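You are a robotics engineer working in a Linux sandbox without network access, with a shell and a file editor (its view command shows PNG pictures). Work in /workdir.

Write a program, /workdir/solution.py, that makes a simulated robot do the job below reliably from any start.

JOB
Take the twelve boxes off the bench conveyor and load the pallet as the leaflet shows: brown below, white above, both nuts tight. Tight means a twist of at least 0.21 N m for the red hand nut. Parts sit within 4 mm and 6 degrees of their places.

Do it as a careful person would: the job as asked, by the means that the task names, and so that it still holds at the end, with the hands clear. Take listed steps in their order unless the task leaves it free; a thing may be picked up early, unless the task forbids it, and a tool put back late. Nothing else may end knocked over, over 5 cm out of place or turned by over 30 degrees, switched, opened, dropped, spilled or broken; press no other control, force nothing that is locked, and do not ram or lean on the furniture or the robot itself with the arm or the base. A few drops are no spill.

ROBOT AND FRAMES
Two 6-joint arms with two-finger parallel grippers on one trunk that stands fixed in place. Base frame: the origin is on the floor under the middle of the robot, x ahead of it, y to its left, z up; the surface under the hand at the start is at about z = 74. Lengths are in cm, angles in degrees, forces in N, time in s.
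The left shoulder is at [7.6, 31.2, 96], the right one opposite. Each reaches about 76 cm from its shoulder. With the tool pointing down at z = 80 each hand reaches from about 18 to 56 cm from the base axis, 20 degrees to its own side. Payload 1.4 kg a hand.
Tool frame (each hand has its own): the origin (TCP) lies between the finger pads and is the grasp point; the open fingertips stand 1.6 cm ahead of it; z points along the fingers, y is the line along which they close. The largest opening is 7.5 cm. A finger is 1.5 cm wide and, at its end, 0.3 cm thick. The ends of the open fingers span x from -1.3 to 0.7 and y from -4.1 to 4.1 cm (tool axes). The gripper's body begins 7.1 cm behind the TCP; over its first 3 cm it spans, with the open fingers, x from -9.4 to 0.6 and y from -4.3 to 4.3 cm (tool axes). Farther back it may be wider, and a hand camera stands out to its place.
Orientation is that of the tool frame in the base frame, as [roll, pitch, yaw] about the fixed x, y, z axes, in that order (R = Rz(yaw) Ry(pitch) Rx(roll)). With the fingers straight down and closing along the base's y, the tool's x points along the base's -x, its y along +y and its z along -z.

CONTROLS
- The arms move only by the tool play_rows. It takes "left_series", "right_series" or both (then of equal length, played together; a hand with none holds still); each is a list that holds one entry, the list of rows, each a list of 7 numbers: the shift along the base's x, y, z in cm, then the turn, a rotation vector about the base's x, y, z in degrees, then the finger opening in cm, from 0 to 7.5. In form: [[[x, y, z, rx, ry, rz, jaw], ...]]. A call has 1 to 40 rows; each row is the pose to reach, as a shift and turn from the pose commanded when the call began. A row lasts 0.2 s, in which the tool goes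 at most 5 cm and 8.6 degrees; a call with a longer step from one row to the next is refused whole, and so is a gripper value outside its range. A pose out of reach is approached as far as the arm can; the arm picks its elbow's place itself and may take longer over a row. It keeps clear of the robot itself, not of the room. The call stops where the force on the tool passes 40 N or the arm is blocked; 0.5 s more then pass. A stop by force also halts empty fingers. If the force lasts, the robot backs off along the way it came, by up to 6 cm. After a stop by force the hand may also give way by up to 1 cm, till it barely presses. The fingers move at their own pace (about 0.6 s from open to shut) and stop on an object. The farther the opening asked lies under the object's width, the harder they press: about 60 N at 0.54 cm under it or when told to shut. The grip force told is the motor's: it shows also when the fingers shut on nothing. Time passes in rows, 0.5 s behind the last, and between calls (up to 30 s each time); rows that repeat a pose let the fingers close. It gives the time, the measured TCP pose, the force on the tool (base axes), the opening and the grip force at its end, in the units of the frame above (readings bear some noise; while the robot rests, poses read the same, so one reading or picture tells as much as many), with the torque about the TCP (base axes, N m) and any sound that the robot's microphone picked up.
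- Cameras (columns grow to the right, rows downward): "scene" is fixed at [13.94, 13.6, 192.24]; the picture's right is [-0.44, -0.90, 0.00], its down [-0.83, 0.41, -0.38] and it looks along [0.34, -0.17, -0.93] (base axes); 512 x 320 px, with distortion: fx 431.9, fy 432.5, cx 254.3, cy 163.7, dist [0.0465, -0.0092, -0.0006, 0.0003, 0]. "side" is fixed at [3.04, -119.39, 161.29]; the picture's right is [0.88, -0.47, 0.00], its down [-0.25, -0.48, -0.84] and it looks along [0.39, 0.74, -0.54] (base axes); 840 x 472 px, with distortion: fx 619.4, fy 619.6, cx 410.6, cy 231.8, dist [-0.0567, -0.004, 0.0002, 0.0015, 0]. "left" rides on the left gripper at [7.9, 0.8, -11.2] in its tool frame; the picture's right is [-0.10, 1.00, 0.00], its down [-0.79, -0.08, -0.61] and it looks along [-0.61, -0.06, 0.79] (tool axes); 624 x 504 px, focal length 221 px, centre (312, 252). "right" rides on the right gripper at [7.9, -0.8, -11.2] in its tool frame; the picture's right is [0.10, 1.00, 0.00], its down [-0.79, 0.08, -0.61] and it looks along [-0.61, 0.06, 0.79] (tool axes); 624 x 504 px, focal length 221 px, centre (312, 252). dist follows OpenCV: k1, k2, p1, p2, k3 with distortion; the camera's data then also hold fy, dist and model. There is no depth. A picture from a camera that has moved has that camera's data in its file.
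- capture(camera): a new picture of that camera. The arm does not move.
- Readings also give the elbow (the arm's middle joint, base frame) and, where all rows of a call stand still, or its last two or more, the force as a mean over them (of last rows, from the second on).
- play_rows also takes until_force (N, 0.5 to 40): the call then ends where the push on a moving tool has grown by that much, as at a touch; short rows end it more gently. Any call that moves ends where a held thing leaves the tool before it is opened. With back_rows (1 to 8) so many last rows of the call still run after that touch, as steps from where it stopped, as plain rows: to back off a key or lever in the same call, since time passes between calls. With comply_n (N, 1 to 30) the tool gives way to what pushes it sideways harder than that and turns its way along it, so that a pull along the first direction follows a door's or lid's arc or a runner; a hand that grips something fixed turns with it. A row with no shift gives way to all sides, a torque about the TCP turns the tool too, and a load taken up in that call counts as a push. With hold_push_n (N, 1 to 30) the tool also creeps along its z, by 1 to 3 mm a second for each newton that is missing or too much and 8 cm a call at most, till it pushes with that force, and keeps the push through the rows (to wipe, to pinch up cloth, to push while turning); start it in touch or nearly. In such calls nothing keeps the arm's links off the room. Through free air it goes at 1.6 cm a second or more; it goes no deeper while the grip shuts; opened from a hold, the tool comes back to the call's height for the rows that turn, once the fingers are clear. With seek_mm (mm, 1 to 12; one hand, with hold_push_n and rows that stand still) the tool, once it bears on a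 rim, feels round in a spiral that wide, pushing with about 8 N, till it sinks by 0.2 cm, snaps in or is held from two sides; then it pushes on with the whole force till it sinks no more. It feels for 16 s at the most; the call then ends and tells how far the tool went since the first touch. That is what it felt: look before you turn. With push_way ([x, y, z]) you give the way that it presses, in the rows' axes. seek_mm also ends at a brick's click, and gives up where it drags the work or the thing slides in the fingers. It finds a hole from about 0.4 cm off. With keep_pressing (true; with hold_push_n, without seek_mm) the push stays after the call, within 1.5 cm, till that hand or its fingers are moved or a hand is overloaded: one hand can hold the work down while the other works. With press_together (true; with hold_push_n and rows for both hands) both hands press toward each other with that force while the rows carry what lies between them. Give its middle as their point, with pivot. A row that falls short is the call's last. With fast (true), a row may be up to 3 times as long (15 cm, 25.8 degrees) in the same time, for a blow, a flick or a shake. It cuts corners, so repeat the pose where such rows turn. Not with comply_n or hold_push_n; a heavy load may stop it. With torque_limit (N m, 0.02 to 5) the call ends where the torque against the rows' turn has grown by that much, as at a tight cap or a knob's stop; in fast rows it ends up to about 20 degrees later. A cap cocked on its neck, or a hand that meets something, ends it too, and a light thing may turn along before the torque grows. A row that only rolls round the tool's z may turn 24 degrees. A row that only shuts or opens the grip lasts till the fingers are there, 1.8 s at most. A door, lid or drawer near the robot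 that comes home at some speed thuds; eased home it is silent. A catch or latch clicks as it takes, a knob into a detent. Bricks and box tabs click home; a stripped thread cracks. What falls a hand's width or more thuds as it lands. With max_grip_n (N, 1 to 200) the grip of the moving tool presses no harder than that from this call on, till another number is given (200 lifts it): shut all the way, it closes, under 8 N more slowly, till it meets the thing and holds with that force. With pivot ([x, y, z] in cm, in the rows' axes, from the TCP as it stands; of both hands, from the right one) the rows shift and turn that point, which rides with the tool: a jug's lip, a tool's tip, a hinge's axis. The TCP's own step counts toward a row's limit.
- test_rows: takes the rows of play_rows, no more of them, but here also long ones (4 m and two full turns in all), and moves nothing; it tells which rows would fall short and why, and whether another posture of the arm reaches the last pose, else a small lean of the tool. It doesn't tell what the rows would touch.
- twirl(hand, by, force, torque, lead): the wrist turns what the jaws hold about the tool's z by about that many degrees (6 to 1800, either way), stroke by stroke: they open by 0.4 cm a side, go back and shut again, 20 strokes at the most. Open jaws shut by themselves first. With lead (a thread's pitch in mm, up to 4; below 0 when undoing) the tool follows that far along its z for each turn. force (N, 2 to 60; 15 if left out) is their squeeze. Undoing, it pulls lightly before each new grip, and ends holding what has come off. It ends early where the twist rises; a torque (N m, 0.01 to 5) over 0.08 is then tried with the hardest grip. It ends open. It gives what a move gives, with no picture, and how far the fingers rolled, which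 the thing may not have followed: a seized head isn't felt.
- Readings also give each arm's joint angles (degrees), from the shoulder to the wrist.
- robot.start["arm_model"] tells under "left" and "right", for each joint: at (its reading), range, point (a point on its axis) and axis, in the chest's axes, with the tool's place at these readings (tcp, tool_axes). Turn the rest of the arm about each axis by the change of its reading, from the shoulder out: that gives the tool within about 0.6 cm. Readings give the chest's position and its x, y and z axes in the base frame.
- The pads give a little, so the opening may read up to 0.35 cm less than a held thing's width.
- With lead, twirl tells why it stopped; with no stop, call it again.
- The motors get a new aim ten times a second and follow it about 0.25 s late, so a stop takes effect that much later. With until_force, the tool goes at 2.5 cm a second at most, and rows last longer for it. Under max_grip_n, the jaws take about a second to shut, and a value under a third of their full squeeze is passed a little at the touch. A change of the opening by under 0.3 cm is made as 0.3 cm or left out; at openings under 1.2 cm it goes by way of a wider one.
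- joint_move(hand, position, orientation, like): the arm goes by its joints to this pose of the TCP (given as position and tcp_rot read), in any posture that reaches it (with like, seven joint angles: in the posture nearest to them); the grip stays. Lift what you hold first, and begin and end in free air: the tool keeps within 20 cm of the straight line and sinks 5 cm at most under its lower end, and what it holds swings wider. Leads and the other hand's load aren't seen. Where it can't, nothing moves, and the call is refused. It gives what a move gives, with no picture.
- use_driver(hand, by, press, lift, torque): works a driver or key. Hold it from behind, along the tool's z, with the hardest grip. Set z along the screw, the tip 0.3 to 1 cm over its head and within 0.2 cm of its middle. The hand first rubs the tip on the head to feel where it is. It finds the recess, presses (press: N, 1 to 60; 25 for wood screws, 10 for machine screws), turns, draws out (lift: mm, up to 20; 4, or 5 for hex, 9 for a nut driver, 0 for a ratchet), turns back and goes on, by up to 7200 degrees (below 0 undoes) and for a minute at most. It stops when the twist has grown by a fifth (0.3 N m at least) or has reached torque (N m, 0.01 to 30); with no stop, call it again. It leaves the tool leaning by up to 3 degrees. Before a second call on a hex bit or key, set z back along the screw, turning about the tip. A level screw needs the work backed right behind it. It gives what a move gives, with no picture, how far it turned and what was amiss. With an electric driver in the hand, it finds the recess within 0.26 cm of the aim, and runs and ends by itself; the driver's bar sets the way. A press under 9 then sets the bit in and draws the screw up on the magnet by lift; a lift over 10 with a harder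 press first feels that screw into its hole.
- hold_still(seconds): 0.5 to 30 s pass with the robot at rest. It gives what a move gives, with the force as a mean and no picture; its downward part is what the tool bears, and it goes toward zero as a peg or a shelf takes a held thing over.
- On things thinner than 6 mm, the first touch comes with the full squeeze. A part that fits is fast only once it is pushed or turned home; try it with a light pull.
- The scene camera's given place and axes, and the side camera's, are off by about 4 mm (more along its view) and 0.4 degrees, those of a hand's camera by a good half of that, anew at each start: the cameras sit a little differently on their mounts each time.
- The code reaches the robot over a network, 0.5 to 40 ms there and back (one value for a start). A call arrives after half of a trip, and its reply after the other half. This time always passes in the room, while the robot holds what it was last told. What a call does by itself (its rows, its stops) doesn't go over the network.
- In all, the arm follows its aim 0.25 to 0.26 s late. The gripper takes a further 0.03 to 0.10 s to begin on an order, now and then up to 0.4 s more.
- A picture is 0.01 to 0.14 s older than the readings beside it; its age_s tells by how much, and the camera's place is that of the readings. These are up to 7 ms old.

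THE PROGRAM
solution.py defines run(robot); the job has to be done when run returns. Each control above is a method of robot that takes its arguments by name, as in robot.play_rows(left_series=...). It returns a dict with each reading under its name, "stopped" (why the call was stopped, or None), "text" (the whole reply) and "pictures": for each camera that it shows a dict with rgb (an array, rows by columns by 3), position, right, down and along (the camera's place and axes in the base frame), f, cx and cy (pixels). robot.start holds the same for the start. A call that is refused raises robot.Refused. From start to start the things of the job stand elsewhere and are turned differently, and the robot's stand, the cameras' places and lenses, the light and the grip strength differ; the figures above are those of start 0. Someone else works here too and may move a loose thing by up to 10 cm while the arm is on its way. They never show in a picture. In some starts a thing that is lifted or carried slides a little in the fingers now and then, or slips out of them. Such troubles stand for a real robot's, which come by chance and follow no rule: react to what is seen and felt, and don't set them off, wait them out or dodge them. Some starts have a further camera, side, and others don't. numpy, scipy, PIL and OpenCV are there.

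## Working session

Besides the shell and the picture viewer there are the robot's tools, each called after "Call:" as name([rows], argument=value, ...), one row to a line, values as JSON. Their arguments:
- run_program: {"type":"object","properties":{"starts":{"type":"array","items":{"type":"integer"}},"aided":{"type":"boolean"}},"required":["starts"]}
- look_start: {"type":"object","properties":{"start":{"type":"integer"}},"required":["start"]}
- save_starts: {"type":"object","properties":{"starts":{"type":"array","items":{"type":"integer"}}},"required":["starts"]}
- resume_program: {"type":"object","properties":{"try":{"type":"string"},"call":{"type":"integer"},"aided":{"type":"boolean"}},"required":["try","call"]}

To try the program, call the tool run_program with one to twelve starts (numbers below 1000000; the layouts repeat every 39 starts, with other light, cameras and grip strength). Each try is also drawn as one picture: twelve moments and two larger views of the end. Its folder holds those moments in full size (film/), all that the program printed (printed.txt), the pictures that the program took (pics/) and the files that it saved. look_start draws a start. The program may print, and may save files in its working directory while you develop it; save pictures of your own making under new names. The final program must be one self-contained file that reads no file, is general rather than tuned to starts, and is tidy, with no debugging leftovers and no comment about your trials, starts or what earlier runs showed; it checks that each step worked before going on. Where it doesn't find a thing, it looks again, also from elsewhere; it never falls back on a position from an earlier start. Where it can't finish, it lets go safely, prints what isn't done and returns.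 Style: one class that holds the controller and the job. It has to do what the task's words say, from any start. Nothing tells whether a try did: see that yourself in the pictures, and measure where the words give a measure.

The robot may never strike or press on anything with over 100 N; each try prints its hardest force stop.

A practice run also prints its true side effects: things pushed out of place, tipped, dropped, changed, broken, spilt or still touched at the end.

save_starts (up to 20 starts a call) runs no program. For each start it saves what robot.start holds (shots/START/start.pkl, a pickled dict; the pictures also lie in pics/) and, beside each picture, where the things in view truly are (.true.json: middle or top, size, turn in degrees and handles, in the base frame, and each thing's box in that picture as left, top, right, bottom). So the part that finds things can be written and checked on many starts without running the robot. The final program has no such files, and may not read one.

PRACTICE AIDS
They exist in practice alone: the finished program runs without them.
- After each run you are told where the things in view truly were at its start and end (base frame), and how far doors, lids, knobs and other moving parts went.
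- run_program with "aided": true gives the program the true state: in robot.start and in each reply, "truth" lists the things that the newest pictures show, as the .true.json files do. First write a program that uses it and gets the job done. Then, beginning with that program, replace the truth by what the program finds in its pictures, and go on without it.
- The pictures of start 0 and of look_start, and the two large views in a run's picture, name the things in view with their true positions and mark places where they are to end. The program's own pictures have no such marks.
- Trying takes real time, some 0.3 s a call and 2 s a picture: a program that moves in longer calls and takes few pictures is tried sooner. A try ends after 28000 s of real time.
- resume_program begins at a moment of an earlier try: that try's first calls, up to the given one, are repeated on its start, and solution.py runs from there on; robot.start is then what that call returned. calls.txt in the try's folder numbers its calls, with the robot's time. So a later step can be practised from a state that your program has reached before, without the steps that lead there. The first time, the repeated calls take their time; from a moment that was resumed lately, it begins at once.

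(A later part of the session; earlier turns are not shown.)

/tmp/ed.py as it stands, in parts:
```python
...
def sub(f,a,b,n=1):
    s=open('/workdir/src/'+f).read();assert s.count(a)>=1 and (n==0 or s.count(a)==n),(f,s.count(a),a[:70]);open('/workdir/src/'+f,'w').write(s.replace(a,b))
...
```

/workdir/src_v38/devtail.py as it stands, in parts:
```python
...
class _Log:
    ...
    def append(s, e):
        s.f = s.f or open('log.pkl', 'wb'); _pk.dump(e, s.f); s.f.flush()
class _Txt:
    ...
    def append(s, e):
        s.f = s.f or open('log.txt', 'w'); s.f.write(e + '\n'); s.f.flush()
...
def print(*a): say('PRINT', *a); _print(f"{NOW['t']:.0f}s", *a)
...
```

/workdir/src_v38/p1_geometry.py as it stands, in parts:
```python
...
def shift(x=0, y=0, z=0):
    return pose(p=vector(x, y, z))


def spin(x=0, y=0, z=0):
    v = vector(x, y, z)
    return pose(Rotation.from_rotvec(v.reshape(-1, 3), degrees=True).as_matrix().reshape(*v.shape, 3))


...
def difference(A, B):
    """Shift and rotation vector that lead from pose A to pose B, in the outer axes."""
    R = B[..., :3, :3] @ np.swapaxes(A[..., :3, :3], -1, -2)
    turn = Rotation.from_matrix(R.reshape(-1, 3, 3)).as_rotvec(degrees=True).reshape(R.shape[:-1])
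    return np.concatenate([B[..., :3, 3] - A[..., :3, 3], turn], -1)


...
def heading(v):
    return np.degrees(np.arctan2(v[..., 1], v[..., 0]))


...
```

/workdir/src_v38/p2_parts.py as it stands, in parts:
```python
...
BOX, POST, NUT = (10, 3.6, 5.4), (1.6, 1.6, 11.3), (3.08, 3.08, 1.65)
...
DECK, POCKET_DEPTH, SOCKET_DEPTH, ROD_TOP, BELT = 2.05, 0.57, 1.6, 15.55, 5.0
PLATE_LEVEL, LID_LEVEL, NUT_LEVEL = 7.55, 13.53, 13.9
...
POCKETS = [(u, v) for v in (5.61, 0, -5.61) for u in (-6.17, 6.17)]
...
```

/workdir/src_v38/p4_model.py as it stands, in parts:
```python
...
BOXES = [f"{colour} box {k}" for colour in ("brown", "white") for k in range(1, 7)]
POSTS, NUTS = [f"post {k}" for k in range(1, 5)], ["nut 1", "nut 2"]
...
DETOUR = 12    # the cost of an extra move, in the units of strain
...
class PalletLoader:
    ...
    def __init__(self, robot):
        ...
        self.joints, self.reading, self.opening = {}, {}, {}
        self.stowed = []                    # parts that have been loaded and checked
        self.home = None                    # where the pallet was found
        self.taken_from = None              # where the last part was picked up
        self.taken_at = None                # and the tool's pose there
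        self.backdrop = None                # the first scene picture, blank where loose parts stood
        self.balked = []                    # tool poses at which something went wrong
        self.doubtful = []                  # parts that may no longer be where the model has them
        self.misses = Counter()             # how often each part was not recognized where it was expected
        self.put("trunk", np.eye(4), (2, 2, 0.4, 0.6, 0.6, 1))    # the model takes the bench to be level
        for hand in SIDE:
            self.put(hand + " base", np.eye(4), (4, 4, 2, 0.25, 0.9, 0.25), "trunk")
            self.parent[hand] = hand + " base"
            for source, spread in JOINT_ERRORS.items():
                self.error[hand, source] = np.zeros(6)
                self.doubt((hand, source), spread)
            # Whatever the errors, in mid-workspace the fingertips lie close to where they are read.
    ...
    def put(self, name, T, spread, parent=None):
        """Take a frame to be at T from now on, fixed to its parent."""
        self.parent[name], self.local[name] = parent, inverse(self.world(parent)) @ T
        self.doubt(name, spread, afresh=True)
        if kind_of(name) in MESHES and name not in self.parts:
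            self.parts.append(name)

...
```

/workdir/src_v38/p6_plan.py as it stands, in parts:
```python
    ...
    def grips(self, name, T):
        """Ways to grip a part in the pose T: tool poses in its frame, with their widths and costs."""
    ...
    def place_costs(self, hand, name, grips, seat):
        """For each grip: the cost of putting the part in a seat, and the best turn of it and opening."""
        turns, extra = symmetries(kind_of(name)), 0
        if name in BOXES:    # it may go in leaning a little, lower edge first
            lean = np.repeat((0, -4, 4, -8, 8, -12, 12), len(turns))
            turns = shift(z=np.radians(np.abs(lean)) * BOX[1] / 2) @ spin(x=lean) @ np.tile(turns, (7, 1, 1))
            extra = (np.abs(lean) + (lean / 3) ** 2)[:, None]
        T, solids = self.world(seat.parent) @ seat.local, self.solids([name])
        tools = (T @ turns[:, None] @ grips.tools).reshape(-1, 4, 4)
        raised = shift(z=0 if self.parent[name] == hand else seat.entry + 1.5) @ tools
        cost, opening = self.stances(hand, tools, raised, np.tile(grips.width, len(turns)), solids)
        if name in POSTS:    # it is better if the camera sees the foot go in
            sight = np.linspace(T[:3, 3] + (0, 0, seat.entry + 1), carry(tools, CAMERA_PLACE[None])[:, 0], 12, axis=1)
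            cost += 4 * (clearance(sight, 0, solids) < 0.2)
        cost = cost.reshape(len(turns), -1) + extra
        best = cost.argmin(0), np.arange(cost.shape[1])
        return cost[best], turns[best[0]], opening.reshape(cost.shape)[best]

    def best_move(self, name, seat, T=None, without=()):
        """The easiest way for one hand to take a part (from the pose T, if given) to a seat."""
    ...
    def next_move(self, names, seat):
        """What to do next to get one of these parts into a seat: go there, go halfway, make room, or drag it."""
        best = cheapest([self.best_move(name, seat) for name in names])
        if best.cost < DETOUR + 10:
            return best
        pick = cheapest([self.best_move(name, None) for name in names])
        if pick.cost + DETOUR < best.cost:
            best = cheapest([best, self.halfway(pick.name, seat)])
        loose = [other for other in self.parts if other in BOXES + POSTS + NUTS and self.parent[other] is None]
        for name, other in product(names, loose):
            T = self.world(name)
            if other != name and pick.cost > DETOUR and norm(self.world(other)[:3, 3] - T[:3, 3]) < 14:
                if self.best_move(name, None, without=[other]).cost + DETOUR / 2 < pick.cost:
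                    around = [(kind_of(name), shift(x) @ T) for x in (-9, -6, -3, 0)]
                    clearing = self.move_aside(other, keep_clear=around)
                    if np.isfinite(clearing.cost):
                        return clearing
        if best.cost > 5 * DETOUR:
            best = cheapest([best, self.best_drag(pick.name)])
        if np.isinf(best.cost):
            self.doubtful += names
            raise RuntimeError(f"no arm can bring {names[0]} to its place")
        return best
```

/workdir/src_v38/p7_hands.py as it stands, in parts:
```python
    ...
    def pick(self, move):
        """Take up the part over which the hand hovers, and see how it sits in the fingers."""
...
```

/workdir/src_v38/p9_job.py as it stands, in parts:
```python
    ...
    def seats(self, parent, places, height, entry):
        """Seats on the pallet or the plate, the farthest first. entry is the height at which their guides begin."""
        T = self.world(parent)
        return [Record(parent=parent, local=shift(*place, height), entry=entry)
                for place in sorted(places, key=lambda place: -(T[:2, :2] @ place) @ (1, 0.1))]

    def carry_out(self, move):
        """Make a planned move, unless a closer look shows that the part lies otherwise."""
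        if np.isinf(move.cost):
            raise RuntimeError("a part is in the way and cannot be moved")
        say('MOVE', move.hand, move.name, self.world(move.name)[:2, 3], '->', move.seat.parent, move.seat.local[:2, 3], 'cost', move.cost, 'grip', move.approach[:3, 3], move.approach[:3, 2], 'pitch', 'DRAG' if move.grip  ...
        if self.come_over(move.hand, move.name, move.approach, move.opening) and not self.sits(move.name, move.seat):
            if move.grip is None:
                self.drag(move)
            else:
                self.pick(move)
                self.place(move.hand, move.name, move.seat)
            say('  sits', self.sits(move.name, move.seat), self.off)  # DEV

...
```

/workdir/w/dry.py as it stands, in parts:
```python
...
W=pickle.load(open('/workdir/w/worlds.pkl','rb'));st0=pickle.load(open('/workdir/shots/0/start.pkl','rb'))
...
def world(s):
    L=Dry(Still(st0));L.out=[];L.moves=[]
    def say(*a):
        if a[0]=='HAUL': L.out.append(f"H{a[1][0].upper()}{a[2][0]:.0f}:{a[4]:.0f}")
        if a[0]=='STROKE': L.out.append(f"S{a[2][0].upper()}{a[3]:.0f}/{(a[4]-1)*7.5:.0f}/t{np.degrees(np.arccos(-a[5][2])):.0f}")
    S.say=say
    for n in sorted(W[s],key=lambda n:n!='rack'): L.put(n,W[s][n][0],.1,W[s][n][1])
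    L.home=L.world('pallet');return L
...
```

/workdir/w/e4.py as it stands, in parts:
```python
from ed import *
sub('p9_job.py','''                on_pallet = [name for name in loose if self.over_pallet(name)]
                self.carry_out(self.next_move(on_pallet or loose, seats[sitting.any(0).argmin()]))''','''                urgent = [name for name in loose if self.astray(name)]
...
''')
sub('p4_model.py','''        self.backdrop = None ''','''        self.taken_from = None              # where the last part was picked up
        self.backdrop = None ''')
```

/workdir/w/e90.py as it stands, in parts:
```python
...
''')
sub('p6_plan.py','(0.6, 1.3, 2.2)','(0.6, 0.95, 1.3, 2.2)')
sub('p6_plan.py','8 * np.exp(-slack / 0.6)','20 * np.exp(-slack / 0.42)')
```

View /workdir/runs/038_start156/film.png

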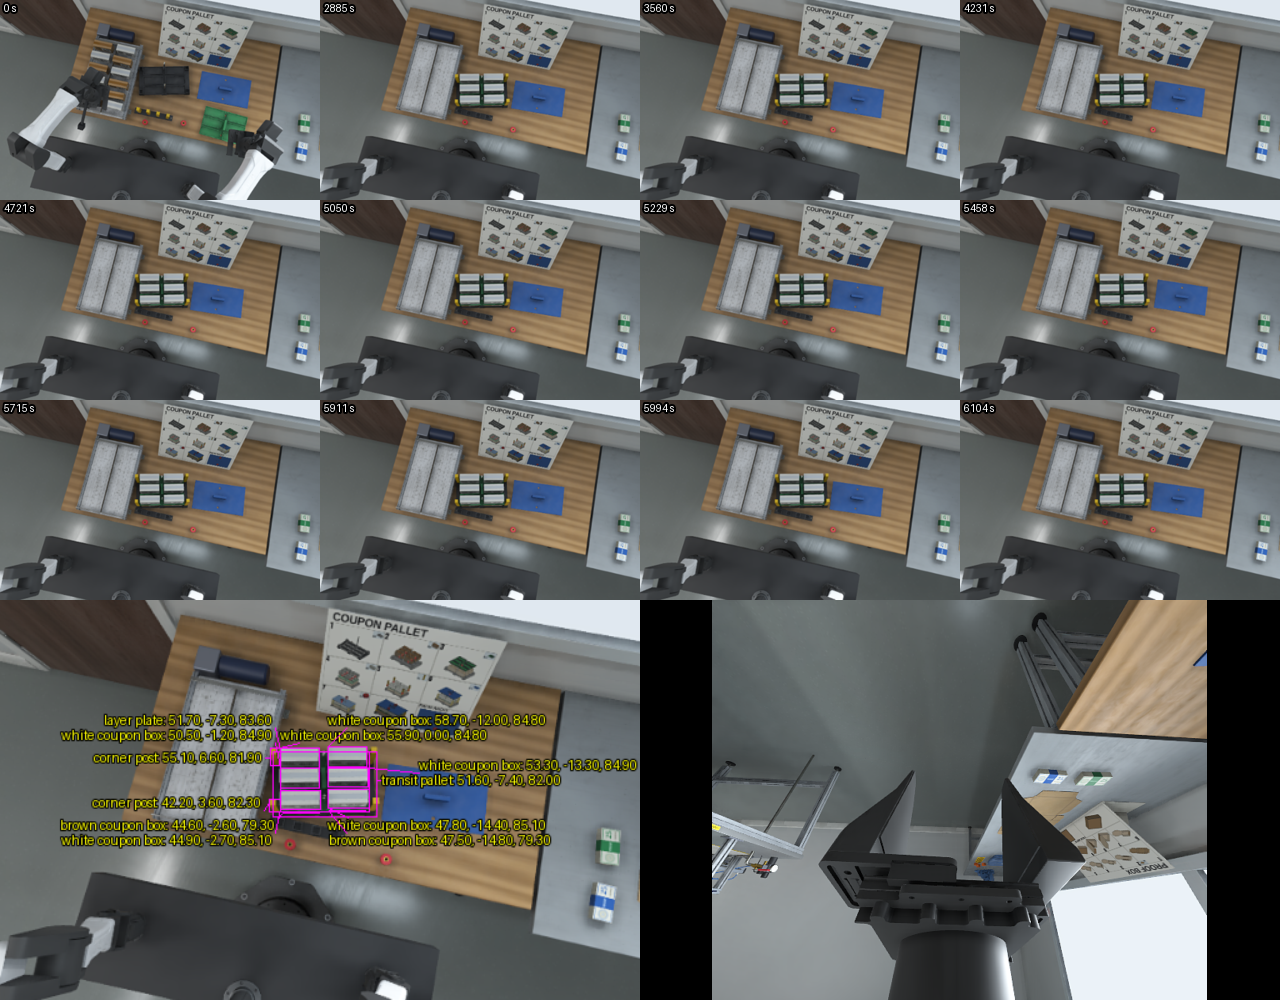

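```bash
cd /workdir/runs; ls 038_start156 ; ls 038_start156/pics | wc -l; ls 038_start156/pics | head -30; head -5 038_start156/calls.txt | cut -c1-300; for s in 122 129 143 128 156; do echo == $s; grep -n -i 'block\|left the' 038_start$s/calls.txt | cut -c1-260; done
```

```text
calls.txt
film
film.png
pics
printed.txt
solution.py
1148
000_left.json
000_left.png
000_right.json
000_right.png
000_scene.json
000_scene.png
000_side.json
000_side.png
006_scene.json
006_scene.png
007_scene.json
007_scene.png
010_left.json
010_left.png
012_left.json
012_left.png
018_right.json
018_right.png
020_right.json
020_right.png
024_scene.json
024_scene.png
027_right.json
027_right.png
031_right.json
031_right.png
034_right.json
034_right.png
039_right.json
039_right.png
1 3.8 s play_rows
2 4.5 s joint_move
3 8.2 s play_rows
4 9.0 s joint_move
5 9.0 s capture
== 122
== 129
== 143
== 128
== 156
```

```bash
cd /workdir/runs/038_start156; ls pics/*.png | sed 's/pics\///; s/.png//' | sort -n | awk -F_ '{printf "%s%s ", $1, substr($2,1,1)}' | cut -c1-2200; echo; sed -n '690,790p' calls.txt | awk '{printf "%s:%s:%s ", $1,$2,substr($4,1,1)}'; cat pics/$(ls pics | grep right.json | sort -n | tail -1)
```

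```text
000l 000r 000s 000s 006s 007s 010l 012l 018r 020r 024s 027r 031r 034r 039r 042r 065s 068l 073l 076l 082l 088r 092r 095r 101r 106l 110l 113l 119l 122l 127l 130l 136l 139l 145l 148l 153l 156l 162l 164l 179s 181r 186l 191r 196l 199l 204r 207r 211l 214l 218r 220r 225r 227r 233r 238l 243l 251s 253l 255l 258l 260l 262l 270l 272l 277l 279l 291s 293l 295l 297l 304l 306l 313l 317r 319r 325r 327r 335r 337r 341l 346s 348l 353l 365s 367l 369l 371l 376l 378l 384l 391l 398l 400l 405l 407l 414l 416l 421l 423l 432l 434l 439l 441l 447l 449l 454l 457l 465l 467l 473l 475l 481l 485r 487r 492r 494r 502r 506l 510l 512l 524l 528r 532r 534r 541r 545l 549l 552l 561l 565r 567r 575s 577r 579r 581r 589s 591r 593r 595r 603s 605r 607r 609r 617s 619r 621r 623r 631s 633r 635r 637r 645s 647r 649r 651r 659s 661r 663r 665r 673s 675r 677r 679r 688s 690r 692r 696s 698r 706s 708r 710r 712r 720s 722r 724r 726r 734s 736r 738r 740r 748s 750r 752r 754r 762s 764r 766r 768r 776s 778r 780r 782r 790s 792r 794r 796r 804s 806r 808r 810r 818s 820r 822r 826s 828r 836s 838r 840r 842r 850s 852r 854r 856r 864s 866r 868r 870r 878s 880r 882r 884r 892s 894r 896r 898r 906s 908r 910r 912r 920s 922r 924r 926r 934s 936r 938r 940r 948s 950r 952r 956s 958r 966s 968r 970r 972r 980s 982r 984r 986r 994s 996r 998r 1000r 1008s 1010r 1012r 1014r 1022s 1024r 1026r 1028r 1036s 1038r 1040r 1042r 1050s 1052r 1054r 1056r 1064s 1066r 1068r 1070r 1078s 1080r 1082r 1086s 1088r 1096s 1098r 1100r 1102r 1110s 1112r 1114r 1116r 1124s 1126r 1128r 1130r 1138s 1140r 1142r 1144r 1152s 1154r 1156r 1158r 1166s 1168r 1170r 1172r 1180s 1182r 1184r 1186r 1194s 1196r 1198r 1200r 1208s 1210r 1212r 1216s 1218r 1226s 1228r 1230r 1232r 1240s 1242r 1244r 1246r 1254s 1256r 1258r 1260r 1268s 1270r 1272r 1274r 1282s 1284r 1286r 1288r 1296s 1298r 1300r 1302r 1310s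 1312r 1314r 1316r 1324s 1326r 1328r 1330r 1338s 1340r 1342r 1346s 1348r 1356s 1358r 1360r 1362r 1370s 1372r 1374r 1376r 1384s 1386r 1388r 1390r 1398s 1400r 1402r 1404r 1412s 1414r 1416r 1418r 1426s 1428r 1430r 1432r 1440s 1442r 1444r 1446r 1454s 1456r 1458r 1460r 1468s 1470r 1472r 1476s 1478r 1486s 1488r 1490r 1492r 1500s 1502r 1504r 1506r 1514s 1516r 1518r 1520r 1528s 1530r 1532r 1534r 1542s 1544r 

690:1673.8:p 691:1673.8:c 692:1682.6:p 693:1682.6:c 694:1699.0:p 695:1699.0:c 696:1700.8:p 697:1703.7:p 698:1704.5:p 699:1705.4:p 700:1706.7:p 701:1712.4:p 702:1713.2:j 703:1713.2:c 704:1717.5:p 705:1717.5:c 706:1727.9:p 707:1727.9:c 708:1746.9:p 709:1746.9:c 710:1748.6:p 711:1751.5:p 712:1752.2:p 713:1753.2:p 714:1754.7:p 715:1760.6:p 716:1761.3:j 717:1761.3:c 718:1765.5:p 719:1765.5:c 720:1774.9:p 721:1774.9:c 722:1792.4:p 723:1792.5:c 724:1794.2:p 725:1797.3:p 726:1798.0:p 727:1799.0:p 728:1800.3:p 729:1806.2:p 730:1806.9:j 731:1806.9:c 732:1811.2:p 733:1811.2:c 734:1819.6:p 735:1819.6:c 736:1837.2:p 737:1837.2:c 738:1838.9:p 739:1841.8:p 740:1842.8:p 741:1843.7:p 742:1845.2:p 743:1851.3:p 744:1852.1:j 745:1852.1:c 746:1856.5:p 747:1856.5:c 748:1866.0:p 749:1866.0:c 750:1882.2:p 751:1882.2:c 752:1883.9:p 753:1886.9:p 754:1887.6:p 755:1888.5:p 756:1889.8:p 757:1894.4:p 758:1895.1:j 759:1895.1:c 760:1899.4:p 761:1899.4:c 762:1908.9:p 763:1908.9:c 764:1927.5:p 765:1927.5:c 766:1929.2:p 767:1932.4:p 768:1933.1:p 769:1934.0:p 770:1935.5:p 771:1941.5:p 772:1942.2:j 773:1942.2:c 774:1946.4:p 775:1946.4:c 776:1954.5:p 777:1954.5:c 778:1963.7:h 779:1968.4:p 780:1969.2:j 781:1969.2:c 782:1980.8:p 783:1980.8:c 784:1982.6:p 785:1985.7:p 786:1986.4:p 787:1987.3:p 788:1988.9:p 789:1994.8:p 790:1995.5:j {"position": [44.74, -18.66, 93.23], "right": [0.884, 0.4656, -0.0414], "down": [0.1913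, -0.2794, 0.9409], "along": [0.4265, -0.8397, -0.336], "f": 220.7, "cx": 312.0, "cy": 252.0, "age_s": 0.052}
```

```bash
cd /workdir/w; cat > t83.py <<'E'
import cv2,sys,numpy as np
d=sys.argv[1];ims=[]
for n in sys.argv[2:]:
    import glob
    f=glob.glob(f'/workdir/runs/{d}/pics/{int(n):03d}_*.png')[0];im=cv2.imread(f)[:340];im=cv2.resize(im,(520,284));cv2.putText(im,f.split('/')[-1],(4,16),0,.5,(0,255,255),1);ims.append(im)
while len(ims)%3: ims.append(0*ims[0])
cv2.imwrite('/workdir/w/a.png',np.vstack([np.hstack(ims[i:i+3]) for i in range(0,len(ims),3)]))
E
python t83.py 038_start156 007 039 042 065 561 565 567 575 581
cat > t84.py <<'E'
from dry import *
for s in range(39):
    T=W[s]['lid'][0];L=world(s);m=L.best_move('lid',None)
    print(s,T[:2,3],round(heading(T[:3,0])),round(m.cost),round(norm(difference(m.grip,m.approach)[3:])),end=' | ')
E
(OMP_NUM_THREADS=1 timeout 200 python dry.py 0 > dryA.txt &); OMP_NUM_THREADS=1 python t84.py
```

```text
0 [ 61.41 -41.65] -89 8 7 | 1 [ 52.01 -56.24] 90 5 0 | 2 [ 61.55 -50.83] -88 9 7 | 3 [ 62.47 -41.62] -90 10 7 | 4 [ 47.18 -46.5 ] 90 4 0 | 5 [ 52.  -46.5] 90 4 0 | 6 [ 47.  -36.5] 90 4 0 | 7 [ 62.11 -49.64] 86 12 14 | 8 [ 52.18 -51.74] -90 4 0 | 9 [ 51.1  -52.37] -90 4 0 | 10 [ 56.76 -46.5 ] 90 4 0 | 11 [ 54.78 -41.37] -87 4 0 | 12 [ 56.58 -42.05] 88 4 0 | 13 [ 62.19 -46.45] 90 11 14 | 14 [ 61.82 -41.44] 89 9 7 | 15 [ 56.73 -37.87] -88 4 0 | 16 [ 57.54 -51.49] 90 5 0 | 17 [ 57.  -41.5] 90 4 0 | 18 [ 51.7  -52.14] 88 4 0 | 19 [ 62.38 -51.59] 90 12 14 | 20 [ 45.42 -40.51] 90 4 0 | 21 [ 62.  -51.5] 90 12 14 | 22 [ 52.38 -43.99] 92 4 0 | 23 [ 57.23 -56.74] 90 5 0 | 24 [ 52.14 -51.33] 90 4 0 | 25 [ 52.01 -46.01] -88 4 0 | 26 [ 62.57 -39.53] 89 11 14 | 27 [ 46.85 -41.5 ] 90 4 0 | 28 [ 51.97 -54.99] -89 5 0 | 29 [ 57.  -46.5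] 90 4 0 | 30 [ 56.99 -56.5 ] 90 5 0 | 31 [ 52.  -51.5] 90 4 0 | 32 [ 51.88 -48.61] 87 4 0 | 33 [ 55.87 -58.02] -90 5 0 | 34 [ 55.98 -46.74] 89 4 0 | 35 [ 57.12 -50.54] 87 5 0 | 36 [ 47.53 -55.6 ] 88 5 0 | 37 [ 56.95 -48.09] 90 5 0 | 38 [ 61.85 -55.21] -89 12 14 | 
```

View /workdir/w/a.png

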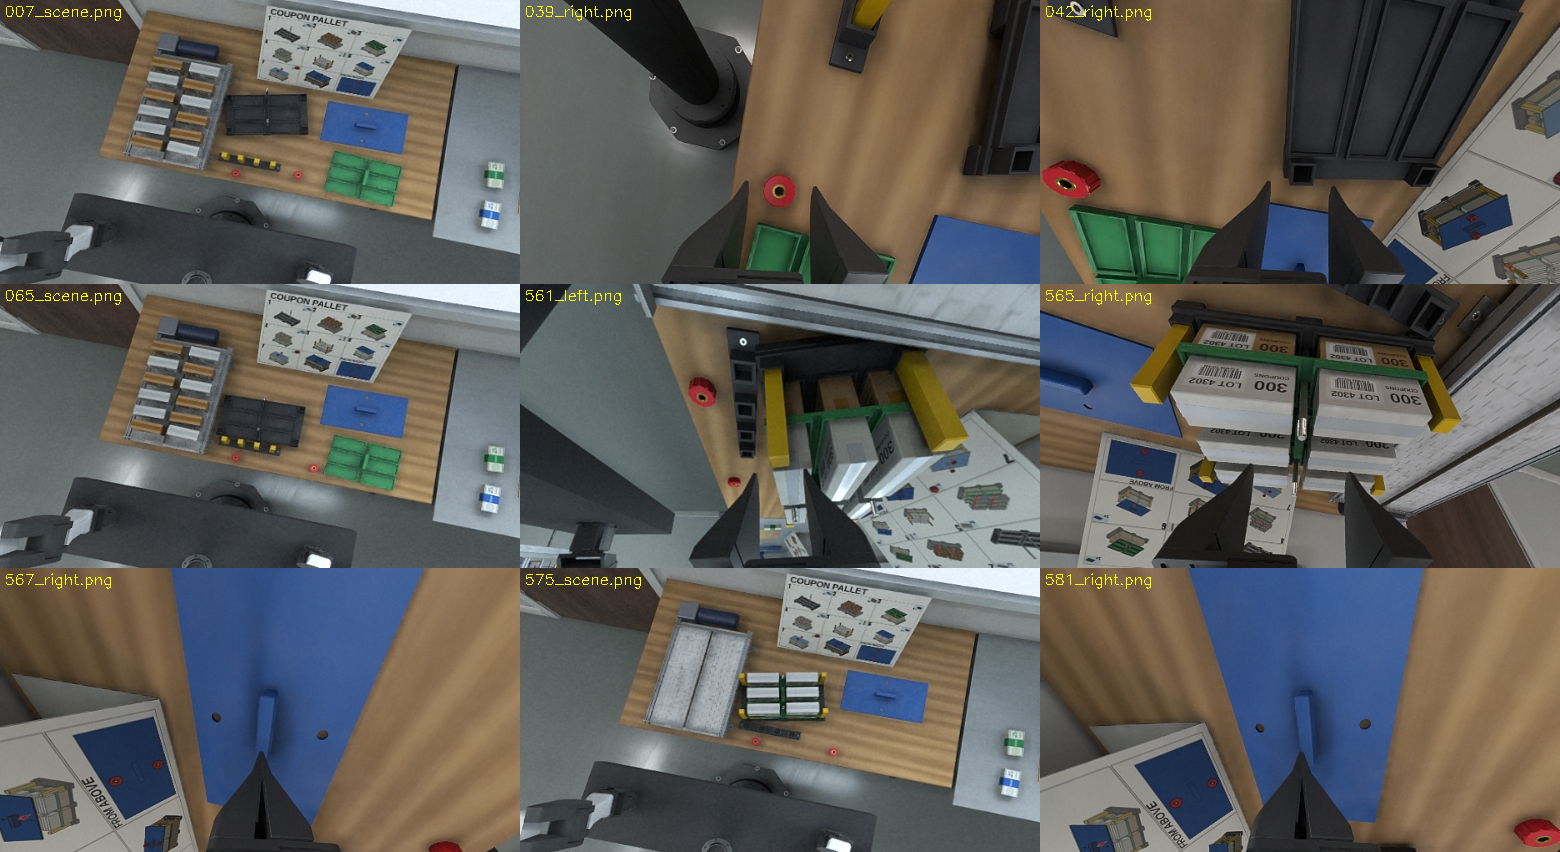

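```bash
cd /workdir/w; cat dryA.txt; cat > t85.py <<'E'
from dry import *
def loaded(s,x,y,yaw,tilt=0):
    L=world(s);L.put('pallet',shift(x,y,L.world('pallet')[2,3]+np.radians(tilt)*8.2)@spin(y=tilt)@spin(z=yaw),.1);P=L.world('pallet')
    for n,p in zip(BOXES[:6],POCKETS): L.put(n,P@shift(*p,DECK),.1,'pallet')
    return L
def cost(L,name,level):
    seat=L.seats('pallet',[(0,0)],level,ROD_TOP-level)[0];g=L.grips(name,L.world(name))
    c,t,o=L.place_costs('right',name,g,seat);k=(c+g.cost).argmin()
    return f"{(c+g.cost)[k]:4.0f}/{np.degrees(np.arccos(min(1,t[k][2,2]))):.0f}"
for tilt in (0,1.5): L=loaded(0,51.6,-7.4,-77,tilt);print(tilt,cost(L,'lid',LID_LEVEL),cost(L,'plate',PLATE_LEVEL))
for y in (-4,-7.4,-15):
  for yaw in (-70,-77,-86,-95):
    print(y,yaw,*[cost(L:=loaded(0,x,y,yaw),'lid',LID_LEVEL)+cost(L,'plate',PLATE_LEVEL)+' |' for x in (50,51,52,53,54,55)])
E
OMP_NUM_THREADS=1 python t85.py; cd ../runs; for s in 122 129; do grep -n -B3 -A3 hold_still 038_start$s/calls.txt | awk '{printf "%s:%s:%s ", $1,$2,substr($4,1,1)}' | sed 's/[0-9]*[-:]\([0-9]*:[0-9]*\)\.[0-9]/\1/g' | cut -c1-1500; echo; ls 038_start$s/pics | grep scene.png | tr '\n' ' '; echo; done
```

```text
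0    4/0    1/0
1.5  inf/0    2/0
-4 -70  inf/0   2/0 |  inf/0   2/0 |  inf/0   2/0 |  inf/0   2/0 |  inf/0   5/0 |  inf/0   5/0 |
-4 -77    2/0   2/0 |    3/0   2/0 |    5/0   2/0 |  inf/0   2/0 |  inf/0   5/0 |  inf/0   5/0 |
-4 -86    2/0   2/0 |    2/0   2/0 |    2/0   2/0 |    3/0   3/0 |    3/0   5/0 |    4/0   5/0 |
-4 -95    2/0   2/0 |    2/0   2/0 |    3/0   2/0 |    3/0   5/0 |    3/0   5/0 |    4/0   6/0 |
-7.4 -70  inf/0   1/0 |  inf/0   1/0 |  inf/0   2/0 |  inf/0   2/0 |  inf/0   2/0 |  inf/0   2/0 |
-7.4 -77    2/0   1/0 |    3/0   1/0 |    5/0   2/0 |  inf/0   2/0 |  inf/0   2/0 |  inf/0   2/0 |
-7.4 -86    1/0   1/0 |    2/0   1/0 |    2/0   2/0 |    2/0   2/0 |    3/0   2/0 |    4/0   3/0 |
-7.4 -95    2/0   1/0 |    2/0   2/0 |    2/0   2/0 |    3/0   2/0 |    3/0   2/0 |    3/0   5/0 |
-15 -70    2/0   1/0 |  inf/0   1/0 |  inf/0   1/0 |  inf/0   1/0 |  inf/0   1/0 |  inf/0   2/0 |
-15 -77    1/0   1/0 |    3/0   1/0 |  inf/0   1/0 |  inf/0   1/0 |  inf/0   1/0 |  inf/0   2/0 |
-15 -86    1/0   1/0 |    1/0   1/0 |    2/0   1/0 |    2/0   1/0 |    3/0   1/0 |    5/0   2/0 |
-15 -95    1/0   1/0 |    1/0   1/0 |    1/0   1/0 |    1/0   1/0 |    2/0   1/0 |    2/0   2/0 |
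36:84:c 37:86:p 38:88:p 39:89:h 40:90:p 41:90:c 42:94:p --:: 97:202:c 98:203:p 99:205:p 100:206:h 101:207:p 102:207:c 103:214:p --:: 114:234:c 115:236:p 116:237:p 117:238:h 118:239:h 119:240:p 120:240:c 121:246:p --:: 134:268:c 135:273:p 136:274:p 137:276:h 138:277:p 139:277:c 140:280:p 141:281:h 142:282:p 143:283:p 144:284:p --:: 153:320:c 154:325:p 155:326:p 156:327:h 157:329:p 158:329:c 159:333:p --:: 189:383:c 190:385:p 191:386:p 192:387:h 193:389:p 194:389:c 195:393:p --:: 207:417:c 208:418:p 209:421:p 210:422:h 211:423:p 212:424:p 213:425:p --:: 238:478:c 239:480:p 240:481:p 241:483:h 242:484:p 243:484:c 244:488:p --:: 269:524:c 270:526:p 271:527:p 272:529:h 273:530:h 274:531:p 275:531:c 276:541:p --:: 316:619:p 317:620:p 318:622:p 319:624:h 320:625:p 321:626:p 322:628:p --:: 326:636:p 327:637:p 328:638:p 329:640:h 330:641:p 331:646:p 332:647:j --:: 341:685:j 342:690:p 343:690:c 344:695:h 345:696:p 346:701:p 347:702:j --:: 364:751:c 365:758:p 366:758:c 367:761:h 368:763:p 369:764:p 370:766:p --:: 429:911:c 430:922:p 431:922:c 432:925:h 433:926:p 434:928:p 435:931:p --:: 467:999:c 468:1001:p 469:1002:p 470:1003:h 471:1005:p 472:1005:c 473:1023:p --:: 788:1516:p 789:1516:c 790:1518:p 791:1520:h 792:1526:p 793:1527:j 

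000_scene.png 006_scene.png 007_scene.png 024_scene.png 174_scene.png 254_scene.png 374_scene.png 390_scene.png 422_scene.png 487_scene.png 
73:191:c 74:193:p 75:194:p 76:196:h 77:197:p 78:197:c 79:202:p --:: 112:264:c 113:266:p 114:268:p 115:269:h 116:270:p 117:270:c 118:273:p --:: 127:284:c 128:286:p 129:287:p 130:288:h 131:290:p 132:290:c 133:297:p --:: 144:317:p 145:318:p 146:319:p 147:320:h 148:322:p 149:322:c 150:326:p --:: 159:347:c 160:349:p 161:351:p 162:352:h 163:353:p 164:353:c 165:357:p --:: 173:373:c 174:375:p 175:377:p 176:378:h 177:379:p 178:379:c 179:387:p --:: 185:394:p 186:397:p 187:401:p 188:403:h 189:404:p 190:406:p 191:407:p --:: 224:495:c 225:500:p 226:501:p 227:502:h 228:504:p 229:504:c 230:508:p --:: 299:643:c 300:645:p 301:646:p 302:648:h 303:649:h 304:650:p 305:650:c 306:658:p --:: 317:676:c 318:678:p 319:679:p 320:680:h 321:682:p 322:682:c 323:689:p --:: 332:699:c 333:701:p 334:703:p 335:704:h 336:705:p 337:705:c 338:717:p --:: 421:887:c 422:888:p 423:890:p 424:891:h 425:892:p 426:892:c 427:904:p --:: 789:1462:p 790:1463:j 791:1463:c 792:1465:h 

000_scene.png 006_scene.png 007_scene.png 025_scene.png 085_scene.png 227_scene.png 840_scene.png 
```

```bash
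cd /workdir/w; cat > e91.py <<'E'
from ed import *
sub('p6_plan.py','''        if name in BOXES:    # it may go in leaning a little, lower edge first
            lean = np.repeat((0, -4, 4, -8, 8, -12, 12), len(turns))
            turns = shift(z=np.radians(np.abs(lean)) * BOX[1] / 2) @ spin(x=lean) @ np.tile(turns, (7, 1, 1))
            extra = (np.abs(lean) + (lean / 3) ** 2)[:, None]
''','''        if name not in POSTS + NUTS:    # it may go in leaning a little, lower edge first
            grade = np.repeat((0, -1, 1, -2, 2, -3, 3), len(turns))
            lean = grade * (4 if name in BOXES else 2)
            turns = shift(z=np.radians(np.abs(lean)) * BOX[1] / 2) @ spin(x=lean) @ np.tile(turns, (7, 1, 1))
            extra = (4 * np.abs(grade) + 1.8 * grade ** 2)[:, None]
''')
sub('p6_plan.py','if best.cost > 5 * DETOUR:','if pick.cost > 2 * DETOUR and best.cost > 5 * DETOUR:')
sub('p4_model.py','''        self.misses = Counter() ''','''        self.handled = Counter()            # how often a hand has gone for each part
        self.misses = Counter() ''')
sub('p9_job.py','''            raise RuntimeError("a part is in the way and cannot be moved")
''','''            raise RuntimeError("a part is in the way and cannot be moved")
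        self.handled[move.name] += 1
        if self.handled[move.name] > 20:
            raise RuntimeError(f"{move.name} has been tried too often")
''')
E
python e91.py; OMP_NUM_THREADS=1 python t85.py; cd ../runs; for f in 03[567]*/log.txt; do echo -n "${f%%/*} "; sed '/DONE bring/q' $f | grep 'HAUL\|hauled' | sed 's/cost [0-9.]*//; s/^[0-9]* #[0-9]* *//; s/  */ /g' | cut -d']' -f1-2 | tr '\n' ' '; echo; done | grep HAUL | cut -c1-420
```

```text
0    4/0    1/0
1.5   10/2    2/0
-4 -70   10/2   2/0 |   20/4   2/0 |   34/6   2/0 |  inf/0   2/0 |  inf/0   5/0 |  inf/0   5/0 |
-4 -77    2/0   2/0 |    3/0   2/0 |    5/0   2/0 |   11/2   2/0 |   23/4   5/0 |  inf/0   5/0 |
-4 -86    2/0   2/0 |    2/0   2/0 |    2/0   2/0 |    3/0   3/0 |    3/0   5/0 |    4/0   5/0 |
-4 -95    2/0   2/0 |    2/0   2/0 |    3/0   2/0 |    3/0   5/0 |    3/0   5/0 |    4/0   6/0 |
-7.4 -70    9/2   1/0 |   18/4   1/0 |   30/6   2/0 |  inf/0   2/0 |  inf/0   2/0 |  inf/0   2/0 |
-7.4 -77    2/0   1/0 |    3/0   1/0 |    5/0   2/0 |   11/2   2/0 |   21/4   2/0 |   36/6   2/0 |
-7.4 -86    1/0   1/0 |    2/0   1/0 |    2/0   2/0 |    2/0   2/0 |    3/0   2/0 |    4/0   3/0 |
-7.4 -95    2/0   1/0 |    2/0   2/0 |    2/0   2/0 |    3/0   2/0 |    3/0   2/0 |    3/0   5/0 |
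-15 -70    2/0   1/0 |    7/2   1/0 |   11/2   1/0 |   17/4   1/0 |   30/6   1/0 |   34/6   2/0 |
-15 -77    1/0   1/0 |    3/0   1/0 |    8/2   1/0 |   17/4   1/0 |   21/4   1/0 |   32/6   2/0 |
-15 -86    1/0   1/0 |    1/0   1/0 |    2/0   1/0 |    2/0   1/0 |    3/0   1/0 |    5/0   2/0 |
-15 -95    1/0   1/0 |    1/0   1/0 |    1/0   1/0 |    1/0   1/0 |    2/0   1/0 |    2/0   2/0 |
035_start52 HAUL right [-9. 0. 0. 0. 0. 9.] [-13.17 6.83 4.34 hauled [-7.38 -0.76 -0. 0. -0. 3.29] HAUL right [-1.5 0. 0. 0. 0. 4. ] [-13.17 6.83 4.34 hauled [-0.75 -0.29 -0. 0. 0. 0.99] 
035_start54 HAUL right [-4.5 0. 0. 0. 0. 0. ] [12.94 -6.61 4.37 hauled [-4.17 -0.31 -0. 0. 0. -1.44] 
035_start55 HAUL right [-8. 0. 0. 0. 0. -4.] [12.94 -6.84 4.35 hauled [-6.47 -0.18 -0. 0. -0. -6.33] 
035_start57 HAUL right [-3. 0. 0. 0. 0. 0.] [-12.94 6.72 4.37 hauled [-2.33 -0.35 0. 0. -0. -2.44] HAUL right [-2. 0. 0. 0. 0. 0.] [-12.94 6.72 4.37 hauled [-1.5 -0.31 0. -0. -0. -2.21] 
035_start60 HAUL right [-2.5 0. 0. 0. 0. 0. ] [-12.94 6.84 4.35 hauled [-2.2 -0.49 0. 0. -0. -3.54] 
035_start64 HAUL right [-3. 0. 0. 0. 0. 0.] [-12.94 6.72 4.37 hauled [-2.99 -0.57 0. 0. -0. -1.44] 
035_start69 HAUL right [-6. 0. 0. 0. 0. 0.] [12.94 -6.84 4.35 hauled [-3.99 -0.54 -0. -0. 0. -7.59] HAUL right [-2. 0. 0. 0. 0. 0.] [12.94 -6.84 4.35 hauled [-1.21 -0.17 -0. -0. -0. -2.65] 
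036_start46 HAUL right [-7.5 0. 0. 0. 0. 9. ] [-13.17 6.83 4.34 hauled [-6.43 -0.51 -0. 0. 0. 6.42] 
036_start57 HAUL right [-4. 0. 0. 0. 0. 0.] [-12.94 6.72 4.37 hauled [-3.67 -0.31 -0. 0. 0. -1.74] 
036_start60 HAUL right [-2.5 0. 0. 0. 0. 0. ] [-12.94 6.84 4.35 hauled [-1.5 -0.48 0. 0. -0. -2.95] 
036_start69 HAUL right [-5.5 0. 0. 0. 0. 0. ] [12.94 -6.84 4.35 hauled [-3.96 -0.37 0. -0. 0. -4.57] 
036_start77 HAUL right [-8. 0. 0. 0. 0. -4.] [12.94 -6.84 4.35 hauled [-7.05 -0.33 0. 0. -0. -8.14] 
037_start116 HAUL right [-8. 0. 0. 0. 0. -4.] [12.94 -6.84 4.35 hauled [-6.55 -0.34 -0. -0. 0. -7.53] HAUL right [-1.5 0. 0. 0. 0. 0. ] [12.94 -6.84 4.35 hauled [-0.39 -0.15 -0. 0. 0. -2.02] 
037_start41 HAUL right [-9. 0. 0. 0. 0. 0.] [-12.94 6.84 4.35 hauled [-8.02 -0.76 0. 0. -0. -3.9 ] 
037_start58 HAUL right [-10.5 0. 0. 0. 0. -4. ] [12.94 -6.84 4.35 hauled [-9.18 -0.84 0. 0. 0. -8.55] HAUL right [-1.5 0. 0. 0. 0. 4. ] [12.94 -6.84 4.35 hauled [-0.88 0.02 0. -0. 0. 2.21] 
037_start60 HAUL right [-2.5 0. 0. 0. 0. 0. ] [-12.94 6.84 4.35 hauled [-1.64 -0.48 0. 0. -0. -2.85] 
037_start77 HAUL right [-8. 0. 0. 0. 0. -4.] [12.94 -6.84 4.35 hauled [-7.35 -0.47 0. -0. -0. -8.21] 
037_start85 HAUL right [-7.5 0. 0. 0. 0. 9. ] [-13.17 6.83 4.34 hauled [-6.61 -0.54 0. -0. -0. 5.4 ] 
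037_start97 HAUL right [-10.5 0. 0. 0. 0. -4. ] [12.94 -6.84 4.35 hauled [-9.12 -0.57 -0. 0. -0. -9.02] HAUL right [-1.5 0. 0. 0. 0. 4. ] [12.94 -6.84 4.35 hauled [-0.96 -0.14 -0. 0. 0. 1.56] 
037_start99 HAUL right [-2.5 0. 0. 0. 0. 0. ] [12.94 -6.84 4.35 hauled [-1.6 -0.24 0. -0. 0. -2.58] 
```

```bash
cd /workdir/w; python t83.py 038_start156 145 156 162 164 179 181; sed -n '155,178p' ../runs/038_start156/calls.txt | awk '{printf "%s:%s:%s ", $1,$2,substr($4,1,1)}'; cd ../runs; echo; grep -h -A12 'Trouble: pallet is not' 0[23]*/log.txt | grep 'SEARCH pallet [2-9]' | cut -c1-150 | head -20
```

```text
155:325.9:p 156:326.0:c 157:339.9:p 158:340.6:j 159:346.0:p 160:346.0:c 161:361.8:p 162:362.6:j 163:367.5:p 164:367.5:c 165:387.4:p 166:388.1:j 167:393.6:p 168:393.6:c 169:420.9:p 170:420.9:c 171:442.9:p 172:443.7:j 173:448.8:p 174:448.8:c 175:468.6:p 176:468.6:c 177:481.8:p 178:482.5:j 
1427 #502   SEARCH pallet 2 [0.71 0.61 0.57] [ 48.02 -12.4   74.93] [-0.   -0.02  1.  ] moved 0.05
1233 #563   SEARCH pallet 2 [0.61 0.65 0.63] [ 53.09 -18.6   75.05] [ 0.   -0.01  1.  ] moved 3.97
```

View /workdir/w/a.png

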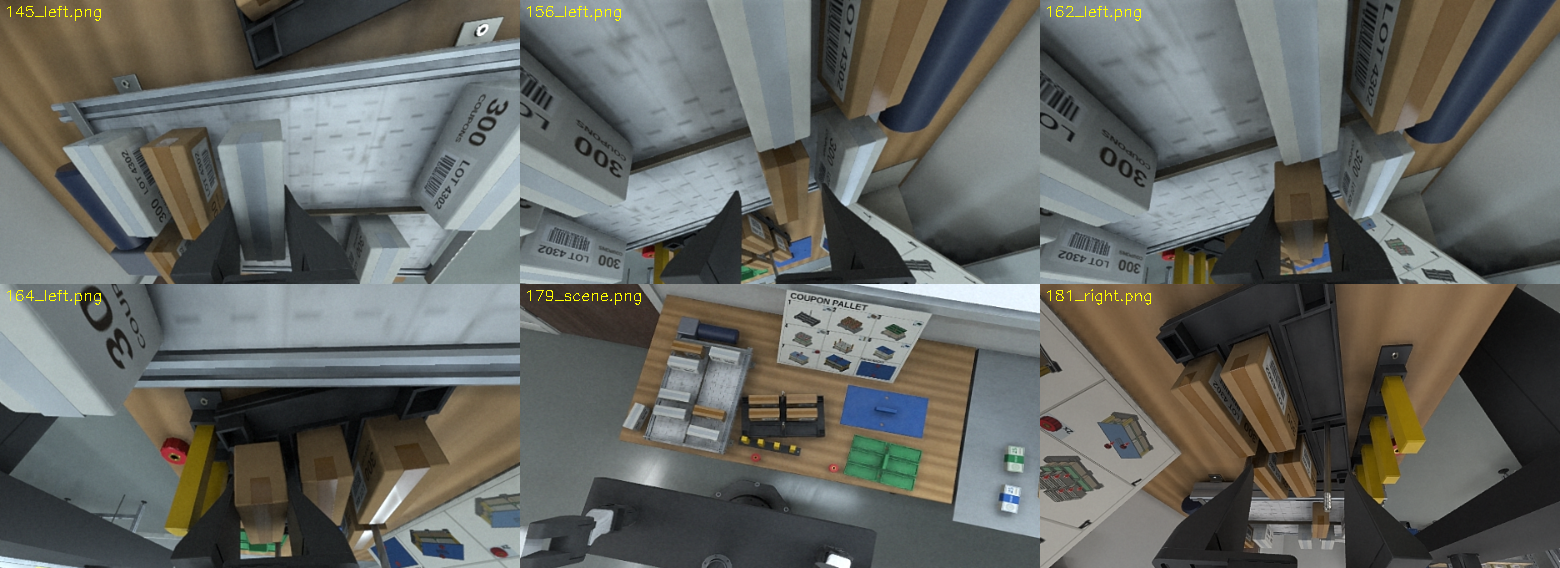

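```bash
cd /workdir/w; python t83.py 038_start156 076 082 095 101 113 119 130 136 139
```

```text
(no output)
```

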